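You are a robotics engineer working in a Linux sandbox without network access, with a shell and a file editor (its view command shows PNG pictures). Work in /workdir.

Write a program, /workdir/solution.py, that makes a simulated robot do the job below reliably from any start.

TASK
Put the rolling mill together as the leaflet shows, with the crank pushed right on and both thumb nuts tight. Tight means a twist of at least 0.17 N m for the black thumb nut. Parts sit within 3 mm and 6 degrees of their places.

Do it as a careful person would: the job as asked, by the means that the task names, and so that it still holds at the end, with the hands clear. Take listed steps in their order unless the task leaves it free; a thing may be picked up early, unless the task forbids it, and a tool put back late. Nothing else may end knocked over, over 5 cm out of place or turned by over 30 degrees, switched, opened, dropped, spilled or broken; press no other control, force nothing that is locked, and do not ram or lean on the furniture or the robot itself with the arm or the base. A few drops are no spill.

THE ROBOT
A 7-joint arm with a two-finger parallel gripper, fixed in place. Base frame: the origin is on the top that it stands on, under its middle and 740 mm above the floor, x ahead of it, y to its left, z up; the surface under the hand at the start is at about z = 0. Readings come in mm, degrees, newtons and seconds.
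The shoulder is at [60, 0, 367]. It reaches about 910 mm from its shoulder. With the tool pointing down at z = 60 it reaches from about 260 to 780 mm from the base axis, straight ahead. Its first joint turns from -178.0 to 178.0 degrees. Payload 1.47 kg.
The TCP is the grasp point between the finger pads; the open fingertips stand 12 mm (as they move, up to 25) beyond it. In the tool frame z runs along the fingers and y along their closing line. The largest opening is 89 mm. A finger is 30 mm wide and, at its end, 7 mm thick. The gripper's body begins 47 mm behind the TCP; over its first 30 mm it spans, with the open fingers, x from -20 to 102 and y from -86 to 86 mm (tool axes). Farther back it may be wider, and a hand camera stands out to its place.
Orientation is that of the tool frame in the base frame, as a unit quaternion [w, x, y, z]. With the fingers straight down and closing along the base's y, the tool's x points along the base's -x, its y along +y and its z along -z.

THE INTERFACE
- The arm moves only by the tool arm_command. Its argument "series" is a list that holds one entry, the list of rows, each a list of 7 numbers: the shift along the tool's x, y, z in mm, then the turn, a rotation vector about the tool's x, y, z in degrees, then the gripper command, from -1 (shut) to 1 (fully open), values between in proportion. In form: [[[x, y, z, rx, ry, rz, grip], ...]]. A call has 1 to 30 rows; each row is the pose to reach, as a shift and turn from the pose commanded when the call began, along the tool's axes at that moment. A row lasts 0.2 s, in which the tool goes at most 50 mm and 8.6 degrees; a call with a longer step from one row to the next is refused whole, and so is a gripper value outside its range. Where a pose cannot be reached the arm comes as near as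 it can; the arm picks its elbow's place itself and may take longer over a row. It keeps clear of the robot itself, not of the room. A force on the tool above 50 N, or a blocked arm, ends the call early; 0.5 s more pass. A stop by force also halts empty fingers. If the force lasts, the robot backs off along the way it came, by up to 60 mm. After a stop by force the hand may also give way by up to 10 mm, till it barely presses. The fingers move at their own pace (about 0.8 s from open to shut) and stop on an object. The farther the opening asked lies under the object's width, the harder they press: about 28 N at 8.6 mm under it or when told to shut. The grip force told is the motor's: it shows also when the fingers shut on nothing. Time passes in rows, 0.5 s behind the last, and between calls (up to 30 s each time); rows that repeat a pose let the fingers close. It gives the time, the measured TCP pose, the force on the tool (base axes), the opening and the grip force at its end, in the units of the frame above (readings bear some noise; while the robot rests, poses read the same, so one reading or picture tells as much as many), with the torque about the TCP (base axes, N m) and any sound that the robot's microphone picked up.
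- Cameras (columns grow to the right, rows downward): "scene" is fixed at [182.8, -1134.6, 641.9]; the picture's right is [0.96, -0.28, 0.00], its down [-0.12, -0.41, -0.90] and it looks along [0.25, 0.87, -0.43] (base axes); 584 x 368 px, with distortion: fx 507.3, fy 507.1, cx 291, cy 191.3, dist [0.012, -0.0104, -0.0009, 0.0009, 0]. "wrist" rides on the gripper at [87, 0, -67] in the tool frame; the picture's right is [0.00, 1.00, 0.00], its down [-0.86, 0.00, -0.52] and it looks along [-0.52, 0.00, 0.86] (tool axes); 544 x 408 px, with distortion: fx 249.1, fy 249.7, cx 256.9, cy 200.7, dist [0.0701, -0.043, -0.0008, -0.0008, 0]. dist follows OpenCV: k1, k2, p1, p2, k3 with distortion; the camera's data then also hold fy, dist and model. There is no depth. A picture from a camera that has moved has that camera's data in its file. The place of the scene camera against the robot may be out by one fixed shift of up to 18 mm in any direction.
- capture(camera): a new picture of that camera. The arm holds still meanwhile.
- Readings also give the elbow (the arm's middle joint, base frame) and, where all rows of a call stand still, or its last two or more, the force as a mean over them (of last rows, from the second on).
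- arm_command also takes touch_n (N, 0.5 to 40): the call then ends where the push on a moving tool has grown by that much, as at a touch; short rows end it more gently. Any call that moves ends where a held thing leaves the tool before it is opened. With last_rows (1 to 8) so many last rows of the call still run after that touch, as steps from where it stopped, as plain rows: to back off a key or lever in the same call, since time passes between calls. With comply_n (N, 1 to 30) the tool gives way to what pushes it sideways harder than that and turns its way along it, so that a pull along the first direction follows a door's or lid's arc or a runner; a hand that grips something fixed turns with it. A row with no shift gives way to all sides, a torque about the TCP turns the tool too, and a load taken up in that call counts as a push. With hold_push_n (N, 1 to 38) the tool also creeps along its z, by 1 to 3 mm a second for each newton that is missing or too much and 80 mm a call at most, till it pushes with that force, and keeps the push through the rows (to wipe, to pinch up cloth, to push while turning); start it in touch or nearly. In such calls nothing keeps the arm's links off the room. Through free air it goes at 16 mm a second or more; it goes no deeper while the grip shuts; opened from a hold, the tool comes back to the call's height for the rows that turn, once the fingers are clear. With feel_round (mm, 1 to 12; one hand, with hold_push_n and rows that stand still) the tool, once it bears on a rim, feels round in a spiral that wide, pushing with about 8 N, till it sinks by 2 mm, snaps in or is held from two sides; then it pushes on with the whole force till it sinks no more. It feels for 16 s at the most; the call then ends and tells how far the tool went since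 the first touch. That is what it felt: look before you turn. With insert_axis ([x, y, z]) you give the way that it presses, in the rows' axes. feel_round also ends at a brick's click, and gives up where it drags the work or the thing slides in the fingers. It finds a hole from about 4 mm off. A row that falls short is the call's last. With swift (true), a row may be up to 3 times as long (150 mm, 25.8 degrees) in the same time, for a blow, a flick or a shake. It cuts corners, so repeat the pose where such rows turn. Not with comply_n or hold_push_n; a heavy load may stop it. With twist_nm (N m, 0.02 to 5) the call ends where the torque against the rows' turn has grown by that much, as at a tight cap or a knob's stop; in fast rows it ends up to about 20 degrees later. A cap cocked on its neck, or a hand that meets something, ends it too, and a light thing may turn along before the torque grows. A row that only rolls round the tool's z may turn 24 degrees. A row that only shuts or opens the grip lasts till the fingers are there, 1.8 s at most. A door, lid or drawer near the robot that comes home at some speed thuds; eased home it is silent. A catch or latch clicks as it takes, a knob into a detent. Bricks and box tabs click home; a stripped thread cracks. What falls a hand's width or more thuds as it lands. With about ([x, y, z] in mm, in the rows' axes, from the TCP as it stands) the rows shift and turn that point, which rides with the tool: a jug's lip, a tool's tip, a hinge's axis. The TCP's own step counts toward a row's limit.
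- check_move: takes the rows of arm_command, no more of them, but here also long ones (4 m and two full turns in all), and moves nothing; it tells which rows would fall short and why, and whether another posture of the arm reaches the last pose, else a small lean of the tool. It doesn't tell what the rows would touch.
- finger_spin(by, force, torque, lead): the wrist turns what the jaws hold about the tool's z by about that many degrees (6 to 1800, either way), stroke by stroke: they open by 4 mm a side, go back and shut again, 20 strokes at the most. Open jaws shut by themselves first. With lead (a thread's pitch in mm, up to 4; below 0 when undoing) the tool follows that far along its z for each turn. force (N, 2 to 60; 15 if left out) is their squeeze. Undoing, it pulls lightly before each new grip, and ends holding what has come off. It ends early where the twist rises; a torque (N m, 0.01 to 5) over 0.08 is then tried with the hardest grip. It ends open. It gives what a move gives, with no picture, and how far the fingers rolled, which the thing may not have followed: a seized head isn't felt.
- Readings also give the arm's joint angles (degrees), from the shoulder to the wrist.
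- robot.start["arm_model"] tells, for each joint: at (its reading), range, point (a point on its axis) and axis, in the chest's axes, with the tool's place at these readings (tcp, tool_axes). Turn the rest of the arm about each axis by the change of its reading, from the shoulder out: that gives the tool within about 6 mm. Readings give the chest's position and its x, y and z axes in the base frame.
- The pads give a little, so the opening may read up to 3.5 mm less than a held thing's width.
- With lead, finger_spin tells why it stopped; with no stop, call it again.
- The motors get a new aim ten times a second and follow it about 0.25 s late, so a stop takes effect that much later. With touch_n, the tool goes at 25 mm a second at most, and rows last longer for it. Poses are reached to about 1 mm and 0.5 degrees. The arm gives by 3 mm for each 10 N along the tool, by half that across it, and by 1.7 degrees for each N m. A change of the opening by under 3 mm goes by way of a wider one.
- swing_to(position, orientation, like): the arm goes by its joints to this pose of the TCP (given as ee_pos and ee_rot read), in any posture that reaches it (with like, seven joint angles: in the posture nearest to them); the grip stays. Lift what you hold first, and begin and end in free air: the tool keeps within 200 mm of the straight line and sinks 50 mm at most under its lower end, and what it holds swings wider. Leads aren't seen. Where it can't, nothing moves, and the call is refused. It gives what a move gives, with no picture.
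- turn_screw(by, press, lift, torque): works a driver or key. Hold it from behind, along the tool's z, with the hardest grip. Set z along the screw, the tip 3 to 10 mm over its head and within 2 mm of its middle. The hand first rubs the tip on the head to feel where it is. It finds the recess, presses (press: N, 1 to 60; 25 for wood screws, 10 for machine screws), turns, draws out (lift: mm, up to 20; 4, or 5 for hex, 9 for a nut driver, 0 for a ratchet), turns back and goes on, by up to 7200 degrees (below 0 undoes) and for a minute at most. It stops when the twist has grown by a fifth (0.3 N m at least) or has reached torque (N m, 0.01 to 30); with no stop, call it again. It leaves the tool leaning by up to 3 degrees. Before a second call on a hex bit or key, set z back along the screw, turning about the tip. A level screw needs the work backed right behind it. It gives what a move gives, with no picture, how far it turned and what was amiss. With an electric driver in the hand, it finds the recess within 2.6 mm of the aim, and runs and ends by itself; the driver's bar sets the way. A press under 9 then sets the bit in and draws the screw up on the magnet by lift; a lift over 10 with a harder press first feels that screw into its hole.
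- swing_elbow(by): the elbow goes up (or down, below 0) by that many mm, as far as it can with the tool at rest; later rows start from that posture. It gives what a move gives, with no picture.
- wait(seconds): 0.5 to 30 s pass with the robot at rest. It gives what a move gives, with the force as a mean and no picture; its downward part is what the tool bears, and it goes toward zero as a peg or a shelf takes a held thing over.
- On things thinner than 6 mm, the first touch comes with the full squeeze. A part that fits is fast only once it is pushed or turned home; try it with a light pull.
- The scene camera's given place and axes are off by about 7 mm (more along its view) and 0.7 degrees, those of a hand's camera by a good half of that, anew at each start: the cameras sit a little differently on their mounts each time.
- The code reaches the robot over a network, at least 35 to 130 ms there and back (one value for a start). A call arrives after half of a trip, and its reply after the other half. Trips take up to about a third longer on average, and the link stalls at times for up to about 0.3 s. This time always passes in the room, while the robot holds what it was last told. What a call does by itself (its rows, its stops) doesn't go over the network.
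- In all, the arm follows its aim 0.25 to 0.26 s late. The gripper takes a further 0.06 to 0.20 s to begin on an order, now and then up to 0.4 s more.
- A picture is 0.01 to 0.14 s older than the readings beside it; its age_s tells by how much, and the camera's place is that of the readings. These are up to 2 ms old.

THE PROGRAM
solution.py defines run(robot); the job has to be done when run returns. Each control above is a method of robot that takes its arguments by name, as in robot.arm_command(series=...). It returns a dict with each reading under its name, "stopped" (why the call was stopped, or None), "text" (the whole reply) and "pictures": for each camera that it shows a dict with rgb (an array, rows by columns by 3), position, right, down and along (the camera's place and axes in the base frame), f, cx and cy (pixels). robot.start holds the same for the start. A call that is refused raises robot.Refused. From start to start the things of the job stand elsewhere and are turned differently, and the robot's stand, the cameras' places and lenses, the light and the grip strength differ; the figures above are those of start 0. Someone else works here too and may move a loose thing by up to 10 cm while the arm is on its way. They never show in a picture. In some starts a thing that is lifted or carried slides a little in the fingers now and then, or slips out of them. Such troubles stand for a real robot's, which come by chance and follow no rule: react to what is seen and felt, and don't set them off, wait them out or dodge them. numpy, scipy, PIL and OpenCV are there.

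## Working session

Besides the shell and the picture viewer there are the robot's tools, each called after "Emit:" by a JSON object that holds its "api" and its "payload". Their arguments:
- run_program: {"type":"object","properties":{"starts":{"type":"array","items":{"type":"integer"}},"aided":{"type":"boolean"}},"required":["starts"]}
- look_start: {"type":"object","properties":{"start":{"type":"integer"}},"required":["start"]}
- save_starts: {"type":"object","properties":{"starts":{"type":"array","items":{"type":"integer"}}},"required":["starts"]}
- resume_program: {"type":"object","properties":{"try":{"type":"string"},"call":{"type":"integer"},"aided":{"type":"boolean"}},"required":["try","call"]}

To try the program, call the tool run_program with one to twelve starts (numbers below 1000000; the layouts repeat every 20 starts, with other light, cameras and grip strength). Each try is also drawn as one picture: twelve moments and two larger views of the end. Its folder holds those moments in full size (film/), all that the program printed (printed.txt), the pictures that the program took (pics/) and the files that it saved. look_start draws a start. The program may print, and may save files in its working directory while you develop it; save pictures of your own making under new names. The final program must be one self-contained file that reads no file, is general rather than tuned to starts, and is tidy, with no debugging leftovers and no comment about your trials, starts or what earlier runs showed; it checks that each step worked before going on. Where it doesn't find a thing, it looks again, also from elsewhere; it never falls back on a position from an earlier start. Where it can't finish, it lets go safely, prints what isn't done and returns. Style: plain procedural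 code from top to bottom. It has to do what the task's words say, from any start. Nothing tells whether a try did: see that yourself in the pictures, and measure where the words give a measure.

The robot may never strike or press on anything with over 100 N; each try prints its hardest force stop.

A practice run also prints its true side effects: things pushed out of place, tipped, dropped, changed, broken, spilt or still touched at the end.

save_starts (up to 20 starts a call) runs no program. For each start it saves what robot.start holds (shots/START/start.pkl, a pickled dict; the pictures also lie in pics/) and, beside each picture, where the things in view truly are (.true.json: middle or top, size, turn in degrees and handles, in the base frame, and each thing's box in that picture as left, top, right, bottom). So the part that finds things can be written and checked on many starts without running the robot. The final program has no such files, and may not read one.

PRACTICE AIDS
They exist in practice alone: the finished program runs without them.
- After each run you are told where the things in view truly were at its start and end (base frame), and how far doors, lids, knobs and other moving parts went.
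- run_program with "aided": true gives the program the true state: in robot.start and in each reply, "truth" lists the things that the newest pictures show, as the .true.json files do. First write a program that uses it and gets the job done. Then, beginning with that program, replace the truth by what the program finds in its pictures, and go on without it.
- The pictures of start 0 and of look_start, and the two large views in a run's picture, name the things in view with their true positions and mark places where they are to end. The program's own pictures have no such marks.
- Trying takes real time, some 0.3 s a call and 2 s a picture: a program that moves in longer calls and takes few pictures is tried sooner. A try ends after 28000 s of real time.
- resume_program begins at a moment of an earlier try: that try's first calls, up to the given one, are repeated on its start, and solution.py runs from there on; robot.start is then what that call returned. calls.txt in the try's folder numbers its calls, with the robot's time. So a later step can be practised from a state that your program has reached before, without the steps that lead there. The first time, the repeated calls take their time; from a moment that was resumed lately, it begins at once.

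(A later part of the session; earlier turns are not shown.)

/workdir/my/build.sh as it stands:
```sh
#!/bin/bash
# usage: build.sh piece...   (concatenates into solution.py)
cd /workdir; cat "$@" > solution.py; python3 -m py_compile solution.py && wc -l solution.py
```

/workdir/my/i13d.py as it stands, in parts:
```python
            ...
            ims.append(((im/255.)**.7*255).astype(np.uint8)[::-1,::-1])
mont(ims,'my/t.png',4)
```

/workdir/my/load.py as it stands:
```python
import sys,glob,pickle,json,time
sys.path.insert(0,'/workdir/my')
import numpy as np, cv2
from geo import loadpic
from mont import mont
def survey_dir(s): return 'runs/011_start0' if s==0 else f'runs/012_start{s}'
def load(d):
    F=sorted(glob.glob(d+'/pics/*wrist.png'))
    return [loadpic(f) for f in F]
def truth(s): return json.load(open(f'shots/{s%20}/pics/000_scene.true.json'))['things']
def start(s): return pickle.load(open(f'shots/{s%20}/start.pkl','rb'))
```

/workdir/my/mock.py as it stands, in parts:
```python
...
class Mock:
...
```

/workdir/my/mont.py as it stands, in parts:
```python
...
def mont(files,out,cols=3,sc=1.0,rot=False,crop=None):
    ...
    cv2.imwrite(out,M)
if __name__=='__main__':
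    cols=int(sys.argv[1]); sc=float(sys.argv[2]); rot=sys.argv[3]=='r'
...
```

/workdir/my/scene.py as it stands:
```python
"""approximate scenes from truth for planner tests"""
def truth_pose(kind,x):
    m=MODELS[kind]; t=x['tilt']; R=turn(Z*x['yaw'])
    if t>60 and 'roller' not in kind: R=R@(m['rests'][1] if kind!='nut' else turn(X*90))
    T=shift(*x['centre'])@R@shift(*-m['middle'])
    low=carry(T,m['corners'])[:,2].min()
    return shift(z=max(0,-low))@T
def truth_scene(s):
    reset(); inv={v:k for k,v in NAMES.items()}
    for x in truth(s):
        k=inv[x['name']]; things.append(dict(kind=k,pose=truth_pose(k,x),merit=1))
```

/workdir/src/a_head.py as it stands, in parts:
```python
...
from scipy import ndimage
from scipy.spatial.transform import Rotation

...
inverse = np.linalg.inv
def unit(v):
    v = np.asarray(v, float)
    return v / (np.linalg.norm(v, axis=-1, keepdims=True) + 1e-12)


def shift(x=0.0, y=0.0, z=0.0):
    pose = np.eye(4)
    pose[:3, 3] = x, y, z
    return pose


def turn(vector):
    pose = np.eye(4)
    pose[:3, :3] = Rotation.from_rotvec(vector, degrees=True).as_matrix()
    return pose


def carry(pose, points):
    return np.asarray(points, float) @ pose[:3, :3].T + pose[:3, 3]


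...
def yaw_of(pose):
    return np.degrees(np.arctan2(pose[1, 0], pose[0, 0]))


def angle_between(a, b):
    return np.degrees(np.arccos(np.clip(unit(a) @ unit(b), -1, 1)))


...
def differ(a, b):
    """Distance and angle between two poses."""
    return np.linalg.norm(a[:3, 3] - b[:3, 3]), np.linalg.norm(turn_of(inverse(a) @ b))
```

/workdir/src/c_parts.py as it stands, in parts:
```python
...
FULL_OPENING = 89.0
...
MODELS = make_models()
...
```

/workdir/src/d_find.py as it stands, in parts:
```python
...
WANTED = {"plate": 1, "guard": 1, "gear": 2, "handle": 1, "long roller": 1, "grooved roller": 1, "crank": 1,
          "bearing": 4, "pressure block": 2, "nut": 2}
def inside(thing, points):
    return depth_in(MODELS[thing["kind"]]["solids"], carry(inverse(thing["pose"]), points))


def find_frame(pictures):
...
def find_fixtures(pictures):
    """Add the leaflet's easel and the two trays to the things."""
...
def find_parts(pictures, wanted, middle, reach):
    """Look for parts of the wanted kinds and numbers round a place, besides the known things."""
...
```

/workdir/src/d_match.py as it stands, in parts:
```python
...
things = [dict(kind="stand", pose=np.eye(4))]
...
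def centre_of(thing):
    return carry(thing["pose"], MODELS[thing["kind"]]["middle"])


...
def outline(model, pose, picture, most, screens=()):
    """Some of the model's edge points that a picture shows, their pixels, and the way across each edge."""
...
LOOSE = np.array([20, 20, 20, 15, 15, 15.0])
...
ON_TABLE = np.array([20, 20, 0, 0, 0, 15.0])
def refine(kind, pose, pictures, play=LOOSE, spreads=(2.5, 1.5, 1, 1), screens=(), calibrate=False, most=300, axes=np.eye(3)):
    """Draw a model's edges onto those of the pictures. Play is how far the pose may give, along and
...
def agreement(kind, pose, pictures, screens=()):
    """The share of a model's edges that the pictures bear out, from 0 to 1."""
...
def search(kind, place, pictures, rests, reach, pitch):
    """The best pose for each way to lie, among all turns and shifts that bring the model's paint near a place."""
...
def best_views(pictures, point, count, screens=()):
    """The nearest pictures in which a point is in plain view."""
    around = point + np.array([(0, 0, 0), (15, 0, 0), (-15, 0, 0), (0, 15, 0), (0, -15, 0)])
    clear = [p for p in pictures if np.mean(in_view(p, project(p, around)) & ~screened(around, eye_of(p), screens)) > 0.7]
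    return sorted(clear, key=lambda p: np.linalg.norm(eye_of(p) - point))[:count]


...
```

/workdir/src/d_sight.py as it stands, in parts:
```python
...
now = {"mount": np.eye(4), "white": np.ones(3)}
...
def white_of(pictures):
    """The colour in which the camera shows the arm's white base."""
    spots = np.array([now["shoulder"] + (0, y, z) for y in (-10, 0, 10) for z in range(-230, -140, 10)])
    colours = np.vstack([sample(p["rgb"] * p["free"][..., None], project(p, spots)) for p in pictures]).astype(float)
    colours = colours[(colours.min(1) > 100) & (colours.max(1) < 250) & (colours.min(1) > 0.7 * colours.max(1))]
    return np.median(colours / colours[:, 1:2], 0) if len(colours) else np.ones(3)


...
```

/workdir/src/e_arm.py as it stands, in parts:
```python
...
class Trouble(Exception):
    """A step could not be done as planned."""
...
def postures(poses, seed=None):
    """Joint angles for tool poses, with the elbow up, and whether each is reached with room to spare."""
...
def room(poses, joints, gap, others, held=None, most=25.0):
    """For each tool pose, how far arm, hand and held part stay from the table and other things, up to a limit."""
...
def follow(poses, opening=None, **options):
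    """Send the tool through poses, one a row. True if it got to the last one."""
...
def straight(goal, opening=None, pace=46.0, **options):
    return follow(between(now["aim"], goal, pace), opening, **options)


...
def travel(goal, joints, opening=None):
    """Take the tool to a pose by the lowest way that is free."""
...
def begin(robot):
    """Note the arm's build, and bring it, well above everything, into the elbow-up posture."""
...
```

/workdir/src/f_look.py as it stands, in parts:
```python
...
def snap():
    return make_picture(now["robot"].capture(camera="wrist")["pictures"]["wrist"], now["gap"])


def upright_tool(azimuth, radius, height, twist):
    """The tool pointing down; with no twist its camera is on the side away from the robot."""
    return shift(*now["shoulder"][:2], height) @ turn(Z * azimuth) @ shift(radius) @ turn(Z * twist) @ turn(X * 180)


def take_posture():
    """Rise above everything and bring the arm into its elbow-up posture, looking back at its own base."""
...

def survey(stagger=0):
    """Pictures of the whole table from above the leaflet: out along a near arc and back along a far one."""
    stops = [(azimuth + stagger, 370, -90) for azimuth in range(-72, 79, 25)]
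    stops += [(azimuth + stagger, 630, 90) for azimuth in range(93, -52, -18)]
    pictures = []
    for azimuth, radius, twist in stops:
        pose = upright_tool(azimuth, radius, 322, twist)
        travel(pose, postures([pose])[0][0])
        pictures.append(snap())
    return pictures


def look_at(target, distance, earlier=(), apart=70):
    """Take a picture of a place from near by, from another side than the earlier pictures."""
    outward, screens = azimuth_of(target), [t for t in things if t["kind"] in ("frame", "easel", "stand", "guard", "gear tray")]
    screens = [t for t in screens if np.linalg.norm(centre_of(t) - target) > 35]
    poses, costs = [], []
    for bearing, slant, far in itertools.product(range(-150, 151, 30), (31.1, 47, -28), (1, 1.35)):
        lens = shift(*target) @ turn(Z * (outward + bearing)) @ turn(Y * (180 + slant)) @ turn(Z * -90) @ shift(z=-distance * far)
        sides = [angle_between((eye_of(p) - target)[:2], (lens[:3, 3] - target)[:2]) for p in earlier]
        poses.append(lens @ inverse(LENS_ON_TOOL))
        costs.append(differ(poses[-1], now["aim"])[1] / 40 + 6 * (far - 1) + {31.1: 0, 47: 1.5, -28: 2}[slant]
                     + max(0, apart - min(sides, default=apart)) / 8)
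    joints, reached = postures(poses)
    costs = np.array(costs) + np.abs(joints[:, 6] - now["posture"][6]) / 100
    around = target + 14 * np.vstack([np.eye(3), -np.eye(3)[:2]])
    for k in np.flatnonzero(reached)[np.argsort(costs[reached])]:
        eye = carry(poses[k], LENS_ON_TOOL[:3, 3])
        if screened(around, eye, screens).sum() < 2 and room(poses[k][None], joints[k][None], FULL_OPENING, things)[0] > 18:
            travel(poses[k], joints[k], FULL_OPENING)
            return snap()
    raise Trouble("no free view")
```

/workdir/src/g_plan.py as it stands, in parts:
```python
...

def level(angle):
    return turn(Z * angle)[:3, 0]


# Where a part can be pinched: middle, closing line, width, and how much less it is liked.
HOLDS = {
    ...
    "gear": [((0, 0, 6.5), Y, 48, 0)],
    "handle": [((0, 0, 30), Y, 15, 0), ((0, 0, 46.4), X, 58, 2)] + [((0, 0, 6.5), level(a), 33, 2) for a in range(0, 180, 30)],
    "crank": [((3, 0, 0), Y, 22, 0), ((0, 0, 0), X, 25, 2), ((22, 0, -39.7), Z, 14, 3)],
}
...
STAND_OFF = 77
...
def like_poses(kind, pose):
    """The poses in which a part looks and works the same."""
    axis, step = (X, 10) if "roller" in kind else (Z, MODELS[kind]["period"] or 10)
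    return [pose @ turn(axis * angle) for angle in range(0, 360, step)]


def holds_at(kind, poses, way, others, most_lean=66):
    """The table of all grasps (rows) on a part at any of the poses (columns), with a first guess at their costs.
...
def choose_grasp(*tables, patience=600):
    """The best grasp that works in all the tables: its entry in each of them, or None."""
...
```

```bash
cd /workdir; python3 - <<'E'
def sub(f,a,b,n=1):
    s=open(f).read(); assert a in s,(f,a); open(f,'w').write(s.replace(a,b) if n==0 else s.replace(a,b,n))
sub('src/g_plan.py','''def level(angle):
    return turn(Z * angle)[:3, 0]


''','')
sub('src/g_plan.py','level(a), 33','carry(turn(Z * a), X), 33')
sub('src/g_plan.py','''"crank": [((3, 0, 0), Y, 22, 0), ((0, 0, 0), X, 25, 2), ((22, 0, -39.7), Z, 14, 3)],''',
'''"crank": [((0, 0, 0), X, 25, 2), ((22, 0, -39.7), Z, 14, 3)] + [((3, 0, 0), carry(turn(X * a), Y), 22, 0) for a in range(-36, 37, 18)],''')
s=open('src/f_look.py').read()
i=s.index('def survey('); j=s.index('def look_at(')
s=s[:i]+'''def sweep(radius, twist, azimuths):
    """Pictures of the table from an arc that passes above the leaflet."""
    pictures = []
    for azimuth in azimuths:
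        pose = upright_tool(azimuth, radius, 322, twist)
        travel(pose, postures([pose])[0][0])
        pictures.append(snap())
    return pictures


'''+s[j:]
s=s.replace('''room(poses[k][None], joints[k][None], FULL_OPENING, things)[0] > 18:
            travel(poses[k], joints[k], FULL_OPENING)''','''room(poses[k][None], joints[k][None], now["gap"], things, now["held"])[0] > 18:
            travel(poses[k], joints[k])''')
open('src/f_look.py','w').write(s)
E
cat > src/h_work.py <<'E'


# ---------------------------------------------------------------- handling

def known(kind):
    return next(thing for thing in things if thing["kind"] == kind)


def besides(part):
    return [thing for thing in things if thing is not part]


def screens_for(part):
    return [t for t in besides(part) if t["kind"] != "roller tray" or "roller" in part["kind"]]


def settle(goal):
    """Work off what is left between the measured pose and the goal."""
    for _ in range(2):
        distance, angle = differ(now["tool"], goal)
        if distance < 0.6 and angle < 0.4:
            break
        now["aim"] = now["tool"]
        follow([goal])


def feel_toward(goal, outward, marks, force, beyond=5):
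    """Move along a line to just beyond the goal, slowly at the marked distances from it, till the tool
    meets something. How far short of the goal it ends."""
    places, place = [], (now["aim"] - goal)[:3, 3] @ outward
    while place > -beyond:
        ahead = [mark + 2.5 for mark in marks if mark - 3 < place] or [place]
        place = max(place - 45, min(place - 1.7, max(ahead)), -beyond)
        places.append(shift(*outward * place) @ goal)
    follow(places, touch_n=force)
    return (now["tool"] - goal)[:3, 3] @ outward


def set_fingers(opening):
    follow([now["aim"]], opening)


def rested(kind, pose):
    """The pose put flat on the table or a tray, if it nearly is; else None."""
    model = MODELS[kind]
    for rest in model["rests"]:
        up = carry(pose @ shift(*-pose[:3, 3] @ pose[:3, :3]), rest[2, :3])
        if model["period"] == 0 and abs(rest[2, 2]) < 0.999 or "roller" in kind:
            continue
        middle = carry(pose, model["middle"])
        flat = shift(*middle) @ turn(unit(np.cross(up, Z)) * angle_between(up, Z)) @ shift(*-middle) @ pose
        low = carry(flat, model["corners"])[:, 2].min()
        flat = shift(z=min(model["feet"], key=lambda foot: abs(foot - low)) - low) @ flat
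        if np.abs(carry(flat, model["corners"]) - carry(pose, model["corners"]))[:, 2].max() < 2.4:
            return flat


def confirm(part, picture):
    """Sharpen a part's pose with a new picture from near by."""
    kind, screens = part["kind"], screens_for(part)
    flat = rested(kind, part["pose"])
    pose = refine(kind, part["pose"] if flat is None else flat, [picture], ON_TABLE, (5, 3, 2, 1.5, 1), screens)
    merit, moved = agreement(kind, pose, [picture], screens), differ(pose, part["pose"])
    log(f"  confirm flat={flat is not None} merit {merit:.2f} moved {moved[0]:.1f} {moved[1]:.1f}")
    if flat is None:
        pose = refine(kind, pose, [picture] + part["views"], LOOSE, (2, 1.5, 1, 1), screens)
        log(f"  loose merit {agreement(kind, pose, [picture], screens):.2f} moved {np.round(differ(pose, part['pose']), 1)} tilt {angle_between(pose[:3, 2], Z):.0f}")
    part["pose"] = pose


def pick(part, hold):
    """Grasp a part and lift it clear."""
    like = inverse(part["pose"]) @ hold["pose"]
    tool = hold["pose"] @ inverse(hold["grip"])
    travel(tool @ shift(z=-STAND_OFF), hold["back_posture"], hold["opening"])
    confirm(part, snap())
    pose = part["pose"] @ like
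    tool = pose @ inverse(hold["grip"])
    straight(tool @ shift(z=-24), pace=22)
    short = feel_toward(tool, -tool[:3, 2], [], 6, 0)
    stopped = now["stopped"]
    settle(tool)
    set_fingers(0)
    log(f"  grasp short {short:.1f} {stopped} off {(inverse(tool) @ now['tool'])[:3, 3].round(1)} gap {now['gap']} of {hold['width']} force {now['force']}")
    if not -4.5 < now["gap"] - hold["width"] < 2.5:
        raise Trouble("the grasp missed")
    miss = (inverse(now["tool"]) @ tool)[:3, 3]
    things[:] = besides(part)
    part.update(grip=shift(miss[0], 0, miss[2]) @ hold["grip"], gap=now["gap"])
    now["held"] = part
    note("closed", snap())
    for step in hold["way"]:
        straight(shift(*step) @ tool, pace=20)
    now["posture"] = hold["clear_posture"]
    log(f"  lifted gap {now['gap']} force {now['force']}")


def let_go(hold):
    """Open the fingers and draw them back."""
    part = now["held"]
    part["pose"] = now["tool"] @ part["grip"]
    things.append(part)
    now["held"] = None
    set_fingers(hold["opening"])
    straight(now["aim"] @ shift(z=-25), pace=13)
    straight(now["aim"] @ shift(z=25 - STAND_OFF), pace=27)
    now["posture"] = hold["back_posture"]


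def put_down(hold):
    tool = hold["pose"] @ inverse(now["held"]["grip"])
    travel(shift(*hold["way"][-1]) @ tool, hold["clear_posture"])
    note("aside", snap())
    straight(shift(z=12) @ tool, pace=25)
    short = feel_toward(tool, Z, [0], 4)
    log(f"  put down short {short:.1f} {now['stopped']} force {now['force']}")
    part = now["held"]
    let_go(hold)
    part.update(pose=hold["pose"], views=[])


def free_spots(part, count):
    """Level places on the table or a tray, in easy reach and far from all other things."""
    trays = [t for t in things if "tray" in t["kind"]]
    outline_points = np.vstack([carry(t["pose"], MODELS[t["kind"]]["corners"]) for t in trays + [known("frame")]])
    hull = ConvexHull(outline_points[:, :2]).equations
    spots = np.array([upright_tool(azimuth, radius, 4, 0)[:3, 3] for azimuth in range(-90, 91, 3) for radius in range(300, 601, 20)])
    on_tray = np.max([inside(t, spots) for t in trays], 0) > 0
    rim = np.min([np.abs(np.abs(carry(inverse(t["pose"]), spots)[:, :2]) - MODELS[t["kind"]]["half"][:2]).min(1)
                  if False else np.abs((np.abs(carry(inverse(t["pose"]), spots)[:, :2]) - MODELS[t["kind"]]["half"][:2]).max(1)) for t in trays], 0)
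    rim = np.where(on_tray, rim, np.minimum(rim, -(spots[:, :2] @ hull[:, :2].T + hull[:, 2]).max(1)))
    clear = np.full(len(spots), 130.0)
    for thing in besides(part):
        skin = carry(thing["pose"], MODELS[thing["kind"]]["skin"])
        skin = skin[skin[:, 2] > 9]
        if len(skin):
            clear = np.minimum(clear, np.where(inside(thing, spots + 10 * Z) > 0, 0, KDTree(skin[:, :2]).query(spots[:, :2])[0]))
    merits = np.minimum(clear, rim - MODELS[part["kind"]]["half"][:2].max() + 95) - np.abs(np.linalg.norm((spots - now["shoulder"])[:, :2], axis=1) - 430) / 5
    merits[rim < 25] = -np.inf
    chosen = []
    for _ in range(count):
        best = merits.argmax()
        chosen.append(np.r_[spots[best, :2], 8 * on_tray[best]])
        merits[np.linalg.norm(spots - spots[best], axis=1) < 70] = -np.inf
    return chosen


def placings(part, rests):
    """Poses in which a part could be put down for a new grasp."""
    model = MODELS[part["kind"]]
    return [shift(*spot) @ turn(Z * yaw) @ shift(*-carry(rest, model["middle"])[:2], -carry(rest, model["corners"])[:, 2].min()) @ rest
            for spot in free_spots(part, 2) for rest in rests for yaw in range(0, 360, 30)]


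LIFT = [Z * 20, Z * 60]


def plan_move(part, step):
    """The holds for taking a part to its seat, or else to a spot where it can be grasped anew."""
    kind, others, frame = part["kind"], besides(part), known("frame")["pose"]
    lying = holds_at(kind, like_poses(kind, part["pose"]), LIFT, others)
    seated = holds_at(kind, like_poses(kind, frame @ step["place"]), [frame[:3, :3] @ w for w in step["way"]], others, step["lean"])
    direct = choose_grasp(lying, seated)
    if direct and direct[0]["cost"] < 7:
        return direct, True
    aside = holds_at(kind, placings(part, MODELS[kind]["rests"][:1]), LIFT, others)
    for _ in range(12):
        second = choose_grasp(aside, seated)
        if not second or direct and direct[0]["cost"] < second[0]["cost"] + 3:
            break
        first = choose_grasp(lying, holds_at(kind, like_poses(kind, second[0]["pose"]), LIFT, others))
        if first:
            return first, False
        aside["costs"][:, second[0]["column"]] = np.inf
        aside["guesses"][:, second[0]["column"]] = np.inf
    if direct:
        return direct, True
    raise Trouble("no way to grasp it")
E
cat > my/m_mech.py <<'E'


def make_step(kind, x, y, z, mouth, lean=66):
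    rise = 162 - z - MODELS[kind]["corners"][:, 2].min()
    way = [X * 34, X * 34 + Z * rise / 2, X * 34 + Z * rise] if kind == "crank" else [Z * rise * share for share in (0.25, 0.5, 1)]
    return dict(kind=kind, place=shift(x, y, z), way=way, mouth=mouth, lean=lean)


STEPS = [make_step("bearing", -40, 0, 50, 76), make_step("bearing", 40, 0, 50, 76), make_step("long roller", 0, 0, 65.3, 28),
         make_step("bearing", -40, 0, 81, 45), make_step("bearing", 40, 0, 81, 45), make_step("grooved roller", 0, 0, 96.3, 28),
         make_step("pressure block", -40, 0, 112, 14), make_step("pressure block", 40, 0, 112, 14), make_step("guard", -63.3, 0, 12.2, 4),
         make_step("plate", 0, 0, 126, 22.4), make_step("nut", 40, 40, 136, 12.4, 3), make_step("nut", -40, -40, 136, 12.4, 3),
         make_step("gear", -40, 0, 136, 13.5), make_step("gear", 40, 0, 136, 13.5), make_step("handle", 0, 0, 136, 13.5),
         make_step("crank", 66, 0, 65.3, 26)]


def move_frame(pose):
    frame = known("frame")
    for thing in things:
        if thing.get("seated"):
            thing["pose"] = pose @ inverse(frame["pose"]) @ thing["pose"]
    frame["pose"] = pose


def insert(step, hold):
    part, frame = now["held"], known("frame")
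    place = inverse(frame["pose"]) @ hold["pose"]
    travel(shift(*hold["way"][-1]) @ hold["pose"] @ inverse(part["grip"]), hold["clear_posture"])
    picture = snap()
    note("hover", picture)
    screens = besides(frame) + [dict(kind=part["kind"], pose=now["tool"] @ part["grip"])]
    pose = refine("frame", frame["pose"], [picture], ON_TABLE, (4, 2.5, 1.5, 1), screens, most=600)
    log(f"  frame merit {agreement('frame', pose, [picture], screens):.2f} moved {(inverse(frame['pose']) @ pose)[:2, 3].round(1)} {yaw_of(inverse(frame['pose']) @ pose):.1f} gap {now['gap']}")
    move_frame(pose)
    goal, outward = pose @ place @ inverse(part["grip"]), pose[:3, :3] @ unit(step["way"][0])
    if step["kind"] == "crank":
        straight(shift(*hold["way"][0]) @ goal, pace=25)
    mouth = shift(*outward * (step["mouth"] + 4)) @ goal
    straight(mouth, pace=14)
    settle(mouth)
    note("mouth", snap())
    base = now["force"]
    for attempt in range(3):
        short = feel_toward(goal, outward, [step["mouth"], 0], 8)
        log(f"  insert short {short:.1f} off {(inverse(pose) @ (now['tool'] - goal))[:3, 3].round(1)} {now['stopped']} force {(now['force'] - base) @ pose[:3, :3]} gap {now['gap']}")
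        if short < 2 or step["kind"] in ("nut", "crank"):
            break
        follow([now["aim"]] * 2, hold_push_n=12, feel_round=3, insert_axis=(-outward @ now["aim"][:3, :3]).tolist())
        now["aim"] = now["tool"]
        log("  feel:", now["text"][:300].replace("\n", " | "), (inverse(pose) @ (now['tool'] - goal))[:3, 3].round(1))
        goal = shift(*((now["tool"] - goal)[:3, 3] - outward * ((now["tool"] - goal)[:3, 3] @ outward))) @ goal
    if step["kind"] in ("nut", "crank"):
        save("at")
        raise SystemExit
    let_go(hold)
    part.update(pose=pose @ place, seated=True)
    note("after", snap())


def survey():
    take_posture()
    pictures = [snap()]
    now["white"] = white_of(pictures)
    pictures += sweep(370, -90, range(-72, 79, 25))
    frame = dict(kind="frame", pose=find_frame(pictures))
    frame["pose"] = refine("frame", frame["pose"], best_views(pictures, centre_of(frame), 8), ON_TABLE, (4, 3, 2, 1.5), calibrate=True)
    things.append(frame)
    find_fixtures(pictures)
    for thing, count, distance, apart in ((frame, 4, 260, 85), (known("gear tray"), 2, 330, 100), (known("roller tray"), 2, 330, 100)):
        close = []
        for _ in range(count):
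            close.append(look_at(centre_of(thing), distance, close, apart))
        pictures += close
    frame["pose"] = refine("frame", frame["pose"], best_views(pictures, centre_of(frame), 10), ON_TABLE, (4, 3, 2, 1.5, 1, 1), calibrate=True, most=600)
    found = [t for t in find_parts(pictures, WANTED, centre_of(frame), 560) if not t["spare"]]
    for t in found:
        t["views"] = best_views(pictures, centre_of(t), 4, things)
    things.extend(found)
    log("found", " ".join(f"{t['kind'][:4]} {t['merit']:.2f}" for t in found))


def work(first):
    for number, step in list(enumerate(STEPS))[first:]:
        save(number)
        while True:
            parts = sorted([t for t in things if t["kind"] == step["kind"] and not t.get("seated")], key=lambda t: -t["merit"])
            part = parts[0]
            (first_hold, second_hold), direct = plan_move(part, step)
            log(f"{number} {step['kind']} direct={direct} cost {first_hold['cost']:.1f} call {now['robot'].calls} t={now['clock']:.0f}")
            pick(part, first_hold)
            if direct:
                insert(step, second_hold)
                break
            put_down(second_hold)


def run(robot):
    first = dev_begin(robot)
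    if first is None:
        survey()
    try:
        work(first or 0)
    except (Trouble, SystemExit) as trouble:
        print("TROUBLE", trouble)
E
cat > my/devhooks.py <<'E'


# dev hooks
import os, pickle, time


def log(*a):
    print(*a, flush=True)


class Counted:
    def __init__(s, robot, calls):
        s.robot, s.calls, s.Refused, s.start = robot, calls, robot.Refused, robot.start

    def __getattr__(s, name):
        def call(**k):
            s.calls += 1
            r = getattr(s.robot, name)(**k)
            if "clock" in r:
                now["clock"], now["text"] = r["clock"], r["text"]
            with open("trace.txt", "a") as f:
                f.write(f"{s.calls} {name} { {a: b for a, b in k.items() if a != 'series'} } rows={len(k['series'][0]) if 'series' in k else 0} | " + r["text"].replace("\n", " | ")[:700] + "\n")
            return r
        return call


def slim(x):
    if isinstance(x, dict):
        return {k: slim(v) for k, v in x.items() if k not in ("shades", "grain", "paints", "robot", "tools", "guesses")}
    return [slim(v) for v in x] if isinstance(x, list) else x


def lean(t):
    return {k: v for k, v in t.items() if k != "views"}


def note(tag, picture):
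    pickle.dump(dict(tag=tag, picture=slim(picture), things=[lean(t) for t in things], tool=now["tool"], gap=now["gap"], mount=now["mount"], white=now["white"],
                     held=now["held"] and lean(now["held"])), open(f"note_{now['robot'].calls:04d}_{tag}.pkl", "wb"))


def save(tag):
    pickle.dump(dict(now=slim(now), things=slim(things), calls=now["robot"].calls, tag=tag), open(f"state_{tag}_{now['robot'].calls}.pkl", "wb"))


def dev_begin(robot):
    if os.path.exists("/workdir/my/resume.txt"):
        state = pickle.load(open(open("/workdir/my/resume.txt").read().strip(), "rb"))
        now.update(state["now"], robot=Counted(robot, state["calls"]))
        things[:] = state["things"]
        return state["tag"]
    begin(Counted(robot, 0))
    now["clock"] = 0
E
sed -i 's/^from scipy.spatial.transform/from scipy.spatial import ConvexHull, KDTree\nfrom scipy.spatial.transform/' src/a_head.py
echo "src/a_head.py src/b_solid.py src/c_parts.py src/d_sight.py src/d_match.py src/d_find.py src/e_arm.py src/f_look.py src/g_plan.py src/h_work.py" > my/pieces
cat > my/p3.py <<'E'
exec(open('my/dev.py').read()); exec(open('my/m_mech.py').read())
import pickle
for s in map(int,sys.argv[1:]):
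    begin(Mock(s)); truth_scene(s); F=things[1]['pose']; print('start',s)
    if s==1:
        L=pickle.load(open('runs/013_start10/log.pkl','rb'))
    d=f'runs/013_start{s}'; L=pickle.load(open(d+'/log.pkl','rb')); things.extend(t for t in L['things'] if t['kind'] in('easel','gear tray','roller tray'))
    for step in STEPS:
        k=step['kind']; c=[t for t in things if t['kind']==k and not t.get('seated')]
        if not c: things.append(dict(kind=k,pose=F@step['place'],seated=True)); continue
        part=c[0]
        for hop in range(3):
            t0=time.time()
            try: (a,b),direct=plan_move(part,step)
            except Trouble as e: print('  ',k,e); break
            def d(e): T=e['pose']@inverse(e['grip']); return f"lean {angle_between(T[:3,2],-Z):.0f} room {e['least']:.1f}"
            if not direct or hop or a['cost']>4 or time.time()-t0>3: print(f"  {k:15} {direct} cost {a['cost']:.1f} w{a['width']} | {d(a)} | {d(b)} {b['pose'][:3,3].round()} {time.time()-t0:.1f}s")
            part['pose']=b['pose']
            if direct: break
        part.update(pose=F@step['place'],seated=True)
E
export OMP_NUM_THREADS=1 OPENBLAS_NUM_THREADS=1; python3 my/p3.py 10 16
```

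```text
start 10
   nut no way to grasp it
  crank           False cost 2.4 w22 | lean 18 room 4.3 | lean 18 room 9.1 [486. -46.  47.] 3.6s
  crank           True cost 2.7 w22 | lean 10 room 9.0 | lean 10 room 5.0 [378.  88.  65.] 0.4s
start 16
  bearing         False cost 11.0 w34 | lean 60 room 3.6 | lean 30 room 2.4 [ 426. -163.    8.] 0.8s
  bearing         True cost 0.5 w24 | lean 0 room 9.1 | lean 0 room 4.0 [509. -46.  81.] 0.1s
   pressure block no way to grasp it
   guard no way to grasp it
  crank           True cost 4.1 w22 | lean 10 room 5.5 | lean 10 room 5.0 [420.  12.  65.] 0.9s
```

```bash
cd /workdir; python3 - <<'E'
def sub(f,a,b,n=1):
    s=open(f).read(); assert a in s,(f,a); open(f,'w').write(s.replace(a,b) if n==0 else s.replace(a,b,n))
sub('src/h_work.py','carry(pose @ shift(*-pose[:3, 3] @ pose[:3, :3]), rest[2, :3])','pose[:3, :3] @ rest[2, :3]')
sub('src/h_work.py','''np.abs(np.abs(carry(inverse(t["pose"]), spots)[:, :2]) - MODELS[t["kind"]]["half"][:2]).min(1)
                  if False else ''','')
E
rm -f my/resume.txt; my/build.sh $(cat my/pieces) my/devhooks.py my/m_mech.py
```

```text
1325 solution.py
```

Emit:
{"api": "run_program", "payload": {"starts": [1,11]}}

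```text
start 1: the program crashed; ended at 21 s after 18 calls; force stops 0; side effects: none; picture: runs/014_start1/film.png
truly, at the start (base frame, mm): rolling mill frame middle [414.0, 136.0, 74.0], turned -42.0 degrees; bronze bearing block middle [498.0, 1.0, 16.0], turned 22.0 degrees; bronze bearing block middle [335.0, -276.0, 19.0], turned 134.0 degrees; bronze bearing block middle [533.0, 164.0, 16.0], turned -22.0 degrees; bronze bearing block middle [472.0, 267.0, 16.0], turned 40.0 degrees; long shaft roller middle [254.0, 5.0, 28.0], turned 45.0 degrees; steel pressure block middle [652.0, 46.0, 6.0], turned 56.0 degrees; grooved roller middle [290.0, -51.0, 28.0], turned 45.0 degrees; steel pressure block middle [610.0, 138.0, 6.0], turned -179.0 degrees; yellow gear guard middle [369.0, -156.0, 62.0], turned -42.0 degrees; mill top plate middle [583.0, 289.0, 28.0], turned 119.0 degrees; brass adjusting gear middle [666.0, 226.0, 21.0], turned 44.0 degrees; brass adjusting gear middle [727.0, 286.0, 21.0], turned 44.0 degrees; red adjusting handle middle [782.0, 144.0, 26.0], turned -161.0 degrees; rolling mill crank middle [704.0, 475.0, 37.0], turned 168.0 degrees; black thumb nut middle [740.0, 203.0, 16.0], turned 73.0 degrees
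truly, at the end (base frame, mm): rolling mill frame middle [414.0, 136.0, 74.0], turned -42.0 degrees; bronze bearing block middle [498.0, 1.0, 16.0], turned 22.0 degrees; bronze bearing block middle [335.0, -276.0, 19.0], turned 134.0 degrees; bronze bearing block middle [533.0, 164.0, 16.0], turned -22.0 degrees; bronze bearing block middle [472.0, 267.0, 16.0], turned 40.0 degrees; long shaft roller middle [254.0, 5.0, 28.0], turned 45.0 degrees; steel pressure block middle [652.0, 46.0, 6.0], turned 56.0 degrees; grooved roller middle [290.0, -51.0, 28.0], turned 45.0 degrees; steel pressure block middle [610.0, 138.0, 6.0], turned -179.0 degrees; yellow gear guard middle [369.0, -156.0, 62.0], turned -42.0 degrees; mill top plate middle [583.0, 289.0, 28.0], turned 119.0 degrees; brass adjusting gear middle [666.0, 226.0, 21.0], turned 44.0 degrees; brass adjusting gear middle [727.0, 286.0, 21.0], turned 44.0 degrees; red adjusting handle middle [782.0, 144.0, 26.0], turned -161.0 degrees; rolling mill crank middle [704.0, 475.0, 37.0], turned 168.0 degrees; black thumb nut middle [740.0, 203.0, 16.0], turned 73.0 degrees
SWING [112.3 116.6] [  56.  -13.    6.  117.    2.   76. -118.] [ 63. -35.   0. 136.   0.  79.   0.]
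leaflet [0.78 0.17 0.15 0.17]
tray [0.29 0.58 0.35 0.69 0.22 0.32 0.3  0.35]
tray [0.29 0.58 0.35 0.5  0.31 0.49 0.34 0.54]
Traceback (most recent call last):
  File "solution.py", line 1321, in run
    survey()
    ~~~~~~^^
  File "solution.py", line 1290, in survey
    for thing, count, distance, apart in ((frame, 4, 260, 85), (known("gear tray"), 2, 330, 100), (known("roller tray"), 2, 330, 100)):
                                                                ~~~~~^^^^^^^^^^^^^
  File "solution.py", line 997, in known
    return next(thing for thing in things if thing["kind"] == kind)
StopIteration

start 11: the program ran to its end; ended at 218 s after 146 calls; force stops 0; side effects: mill bearing2 is still touched; picture: runs/014_start11/film.png
truly, at the start (base frame, mm): rolling mill frame middle [482.0, 2.0, 74.0], turned 47.0 degrees; bronze bearing block middle [405.0, -129.0, 24.0], turned 103.0 degrees; bronze bearing block middle [453.0, -301.0, 20.0], turned -175.0 degrees; bronze bearing block middle [306.0, -397.0, 19.0], turned 88.0 degrees; bronze bearing block middle [294.0, -17.0, 20.0], turned -144.0 degrees; long shaft roller middle [264.0, -124.0, 28.0], turned 43.0 degrees; steel pressure block middle [601.0, -154.0, 6.0], turned -76.0 degrees; grooved roller middle [299.0, -181.0, 28.0], turned 43.0 degrees; steel pressure block middle [298.0, -285.0, 14.0], turned -70.0 degrees; yellow gear guard middle [386.0, 42.0, 54.0], turned -63.0 degrees; mill top plate middle [552.0, 164.0, 28.0], turned 24.0 degrees; brass adjusting gear middle [661.0, 74.0, 21.0], turned 45.0 degrees; brass adjusting gear middle [721.0, 134.0, 21.0], turned 45.0 degrees; red adjusting handle middle [776.0, 233.0, 34.0], turned 71.0 degrees; rolling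 mill crank middle [722.0, 301.0, 37.0], turned 86.0 degrees; black thumb nut middle [642.0, -53.0, 8.0], turned -141.0 degrees
truly, at the end (base frame, mm): rolling mill frame middle [482.0, 2.0, 74.0], turned 47.0 degrees; bronze bearing block middle [520.0, 42.0, 66.0], turned -133.0 degrees; bronze bearing block middle [428.0, -238.0, 20.0], turned 74.0 degrees; steel pressure block middle [601.0, -154.0, 6.0], turned -76.0 degrees; grooved roller middle [299.0, -181.0, 28.0], turned 43.0 degrees; steel pressure block middle [298.0, -285.0, 14.0], turned -70.0 degrees; yellow gear guard middle [386.0, 42.0, 54.0], turned -63.0 degrees; mill top plate middle [552.0, 164.0, 28.0], turned 24.0 degrees; brass adjusting gear middle [661.0, 74.0, 21.0], turned 45.0 degrees; brass adjusting gear middle [721.0, 134.0, 21.0], turned 45.0 degrees; red adjusting handle middle [776.0, 233.0, 34.0], turned 71.0 degrees; rolling mill crank middle [722.0, 301.0, 37.0], turned 86.0 degrees; black thumb nut middle [642.0, -53.0, 8.0], turned -141.0 degrees; black thumb nut middle [828.0, 81.0, 9.0], turned -49.0 degrees; roller board middle [326.0, -201.0, 15.0], turned 43.0 degrees
 12: the force on the tool changed by as much as was asked; the commanded pose now lies on the row's line, as far along as the tool got force [0.50850316 2.95659002 2.4       ] gap 24.2
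1 bearing direct=True cost 0.7 call 58 t=98
  confirm flat=False merit 0.51 moved 2.7 0.8
  loose merit 0.60 moved [0.9 4.2] tilt 15
  grasp short 1.0 None off [ 0.4  0.2 -0.7] gap 24.0 of 24 force [ 0.   -0.1   0.14]
  lifted gap 24.0 force [ 0.3 -0.2 -2. ]
  frame merit 0.75 moved [ 0.  -0.3] 0.1 gap 24.0
  insert short -0.4 off [ 1.3  0.1 -0.4] stopped in row 11: the force on the tool changed by as much as was asked; the commanded pose now lies on the row's line, as far along as the tool got force [-1.46060377  0.82257926  0.5       ] gap 24.0
2 long roller direct=True cost 0.2 call 79 t=125
  confirm flat=False merit 0.42 moved 2.2 0.4
  loose merit 0.49 moved [2.6 5.3] tilt 2
  grasp short 2.2 None off [0.9 0.6 0.8] gap 29.6 of 30 force [-0.03 -0.12  0.48]
  lifted gap 29.6 force [ 0.   0.3 -4.2]
  frame merit 0.58 moved [ 0.1 -0.3] -0.1 gap 29.6
  insert short 1.9 off [ 0.2 -0.7  1.9] stopped in row 10: the force on the tool changed by as much as was asked; the commanded pose now lies on the row's line, as far along as the tool got force [ 1.74151323 -0.96805562  0.9       ] gap 29.6
3 bearing direct=True cost 1.7 call 100 t=153
  confirm flat=False merit 0.54 moved 1.8 1.2
  loose merit 0.51 moved [0.3 2.7] tilt 17
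  grasp short 0.2 None off [ 0.5 -1.1 -0.9] gap 24.0 of 24 force [0.23 0.16 0.35]
  lifted gap 24.0 force [-0.2  0.1 -0.7]
  frame merit 0.57 moved [0.3 0. ] -0.1 gap 24.0
  insert short 0.5 off [-0.2  0.6  0.5] stopped in row 10: the force on the tool changed by as much as was asked; the commanded pose now lies on the row's line, as far along as the tool got force [-0.34020309  0.50424385  2.        ] gap 24.0
4 bearing direct=False cost 10.1 call 121 t=180
  confirm flat=False merit 0.40 moved 2.8 1.8
  loose merit 0.36 moved [1.6 2.3] tilt 92
  grasp short 0.6 None off [-0.5  0.1 -1. ] gap 33.9 of 34 force [ 0.26 -0.26  0.69]
  lifted gap 33.9 force [ 0.4  0.7 -2. ]
  put down short 0.8 stopped in row 4: the force on the tool changed by as much as was asked; the commanded pose now lies on the row's line, as far along as the tool got force [-0.1  1.  -0.2]
4 bearing direct=True cost 0.5 call 139 t=207
  confirm flat=True merit 0.27 moved 0.9 5.8
  grasp short 0.3 None off [-0.1  0.   0.2] gap 30.7 of 24 force [ 0.12 -0.26  0.2 ]
TROUBLE the grasp missed
```

```bash
cd /workdir; head -12 runs/014_start11/printed.txt | cut -c1-250; cat > my/notes.py <<'E'
"""usage: notes.py rundir regex cols  -> montage of noted pictures with overlays"""
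exec(open('my/dev.py').read())
import re
def notes(d,pat='.'): 
    return [(f,pickle.load(open(f,'rb'))) for f in sorted(glob.glob(d+'/note_*.pkl')) if re.search(pat,f.split('/')[-1])]
def use(n):
    now['mount']=n['mount']; now['white']=n['white']; things[:]=n['things']; return n['picture']
def draw(im,p,kind,T,col,sc,off,screens=()):
    q=dict(p,free=np.ones_like(p['free']))
    _,uv,_,_=outline(MODELS[kind],T,q,500,screens)
    for u in (uv-off+.5)*sc-.5: cv2.circle(im,(int(round(u[0])),int(round(u[1]))),1,col,-1)
if __name__=='__main__':
    ims=[]; ov=len(sys.argv)<5
    for f,n in notes(sys.argv[1],sys.argv[2]):
        p=use(n); off=np.array([117,60]); sc=400/280
        im=p['rgb'][60:340,117:397,::-1]; im=cv2.resize(((im/255.)**.75*255).astype(np.uint8),None,fx=sc,fy=sc,interpolation=cv2.INTER_CUBIC)
        if ov and n['held']: draw(im,p,n['held']['kind'],n['tool']@n['held']['grip'],(0,255,0),sc,off)
        im=np.ascontiguousarray(im[::-1,::-1]); cv2.putText(im,f.split('/')[-1][5:-4],(4,14),0,.5,(0,255,255),1); ims.append(im)
    mont(ims,'my/t.png',int(sys.argv[3]))
E
python3 my/notes.py runs/014_start11 'closed|hover|mouth|aside|after' 5 no
```

```text
SWING [111.3 146.9] [-56. -14.  20. 118.   5.  76. 142.] [-33. -35.  -0. 136.  -0.  79.  -0.]
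SWING [1.4 0.4] [ -3. -31.  50. 136.  25.  67.  68.] [ 53. -19.  -0. 137.  -0.  62.  90.]
leaflet [0.65 0.19 0.15 0.15]
tray [0.18 0.56 0.23 0.65 0.14 0.35 0.16 0.37]
tray [0.26 0.38 0.21 0.4  0.22 0.43 0.21 0.59]
SWING [6.1 0.3] [ 56.  26. -96. 135.  33.  52. -26.] [-37.  -2.  -0. 136.  -0.  46.  -0.]
found nut 0.83 guar 0.78 nut 0.68 hand 0.67 bear 0.63 plat 0.63 pres 0.61 gear 0.59 bear 0.58 bear 0.55 groo 0.54 long 0.51 gear 0.51 pres 0.50 bear 0.41 cran 0.41
0 bearing direct=True cost 0.5 call 36 t=52
  confirm flat=True merit 0.73 moved 0.8 0.7
  grasp short 0.4 None off [-0.5  0.   0.8] gap 24.2 of 24 force [-0.18  0.1  -0.01]
  lifted gap 24.2 force [-0.9 -0.4 -1. ]
  frame merit 0.72 moved [-0.2  0.1] -0.2 gap 24.2
```

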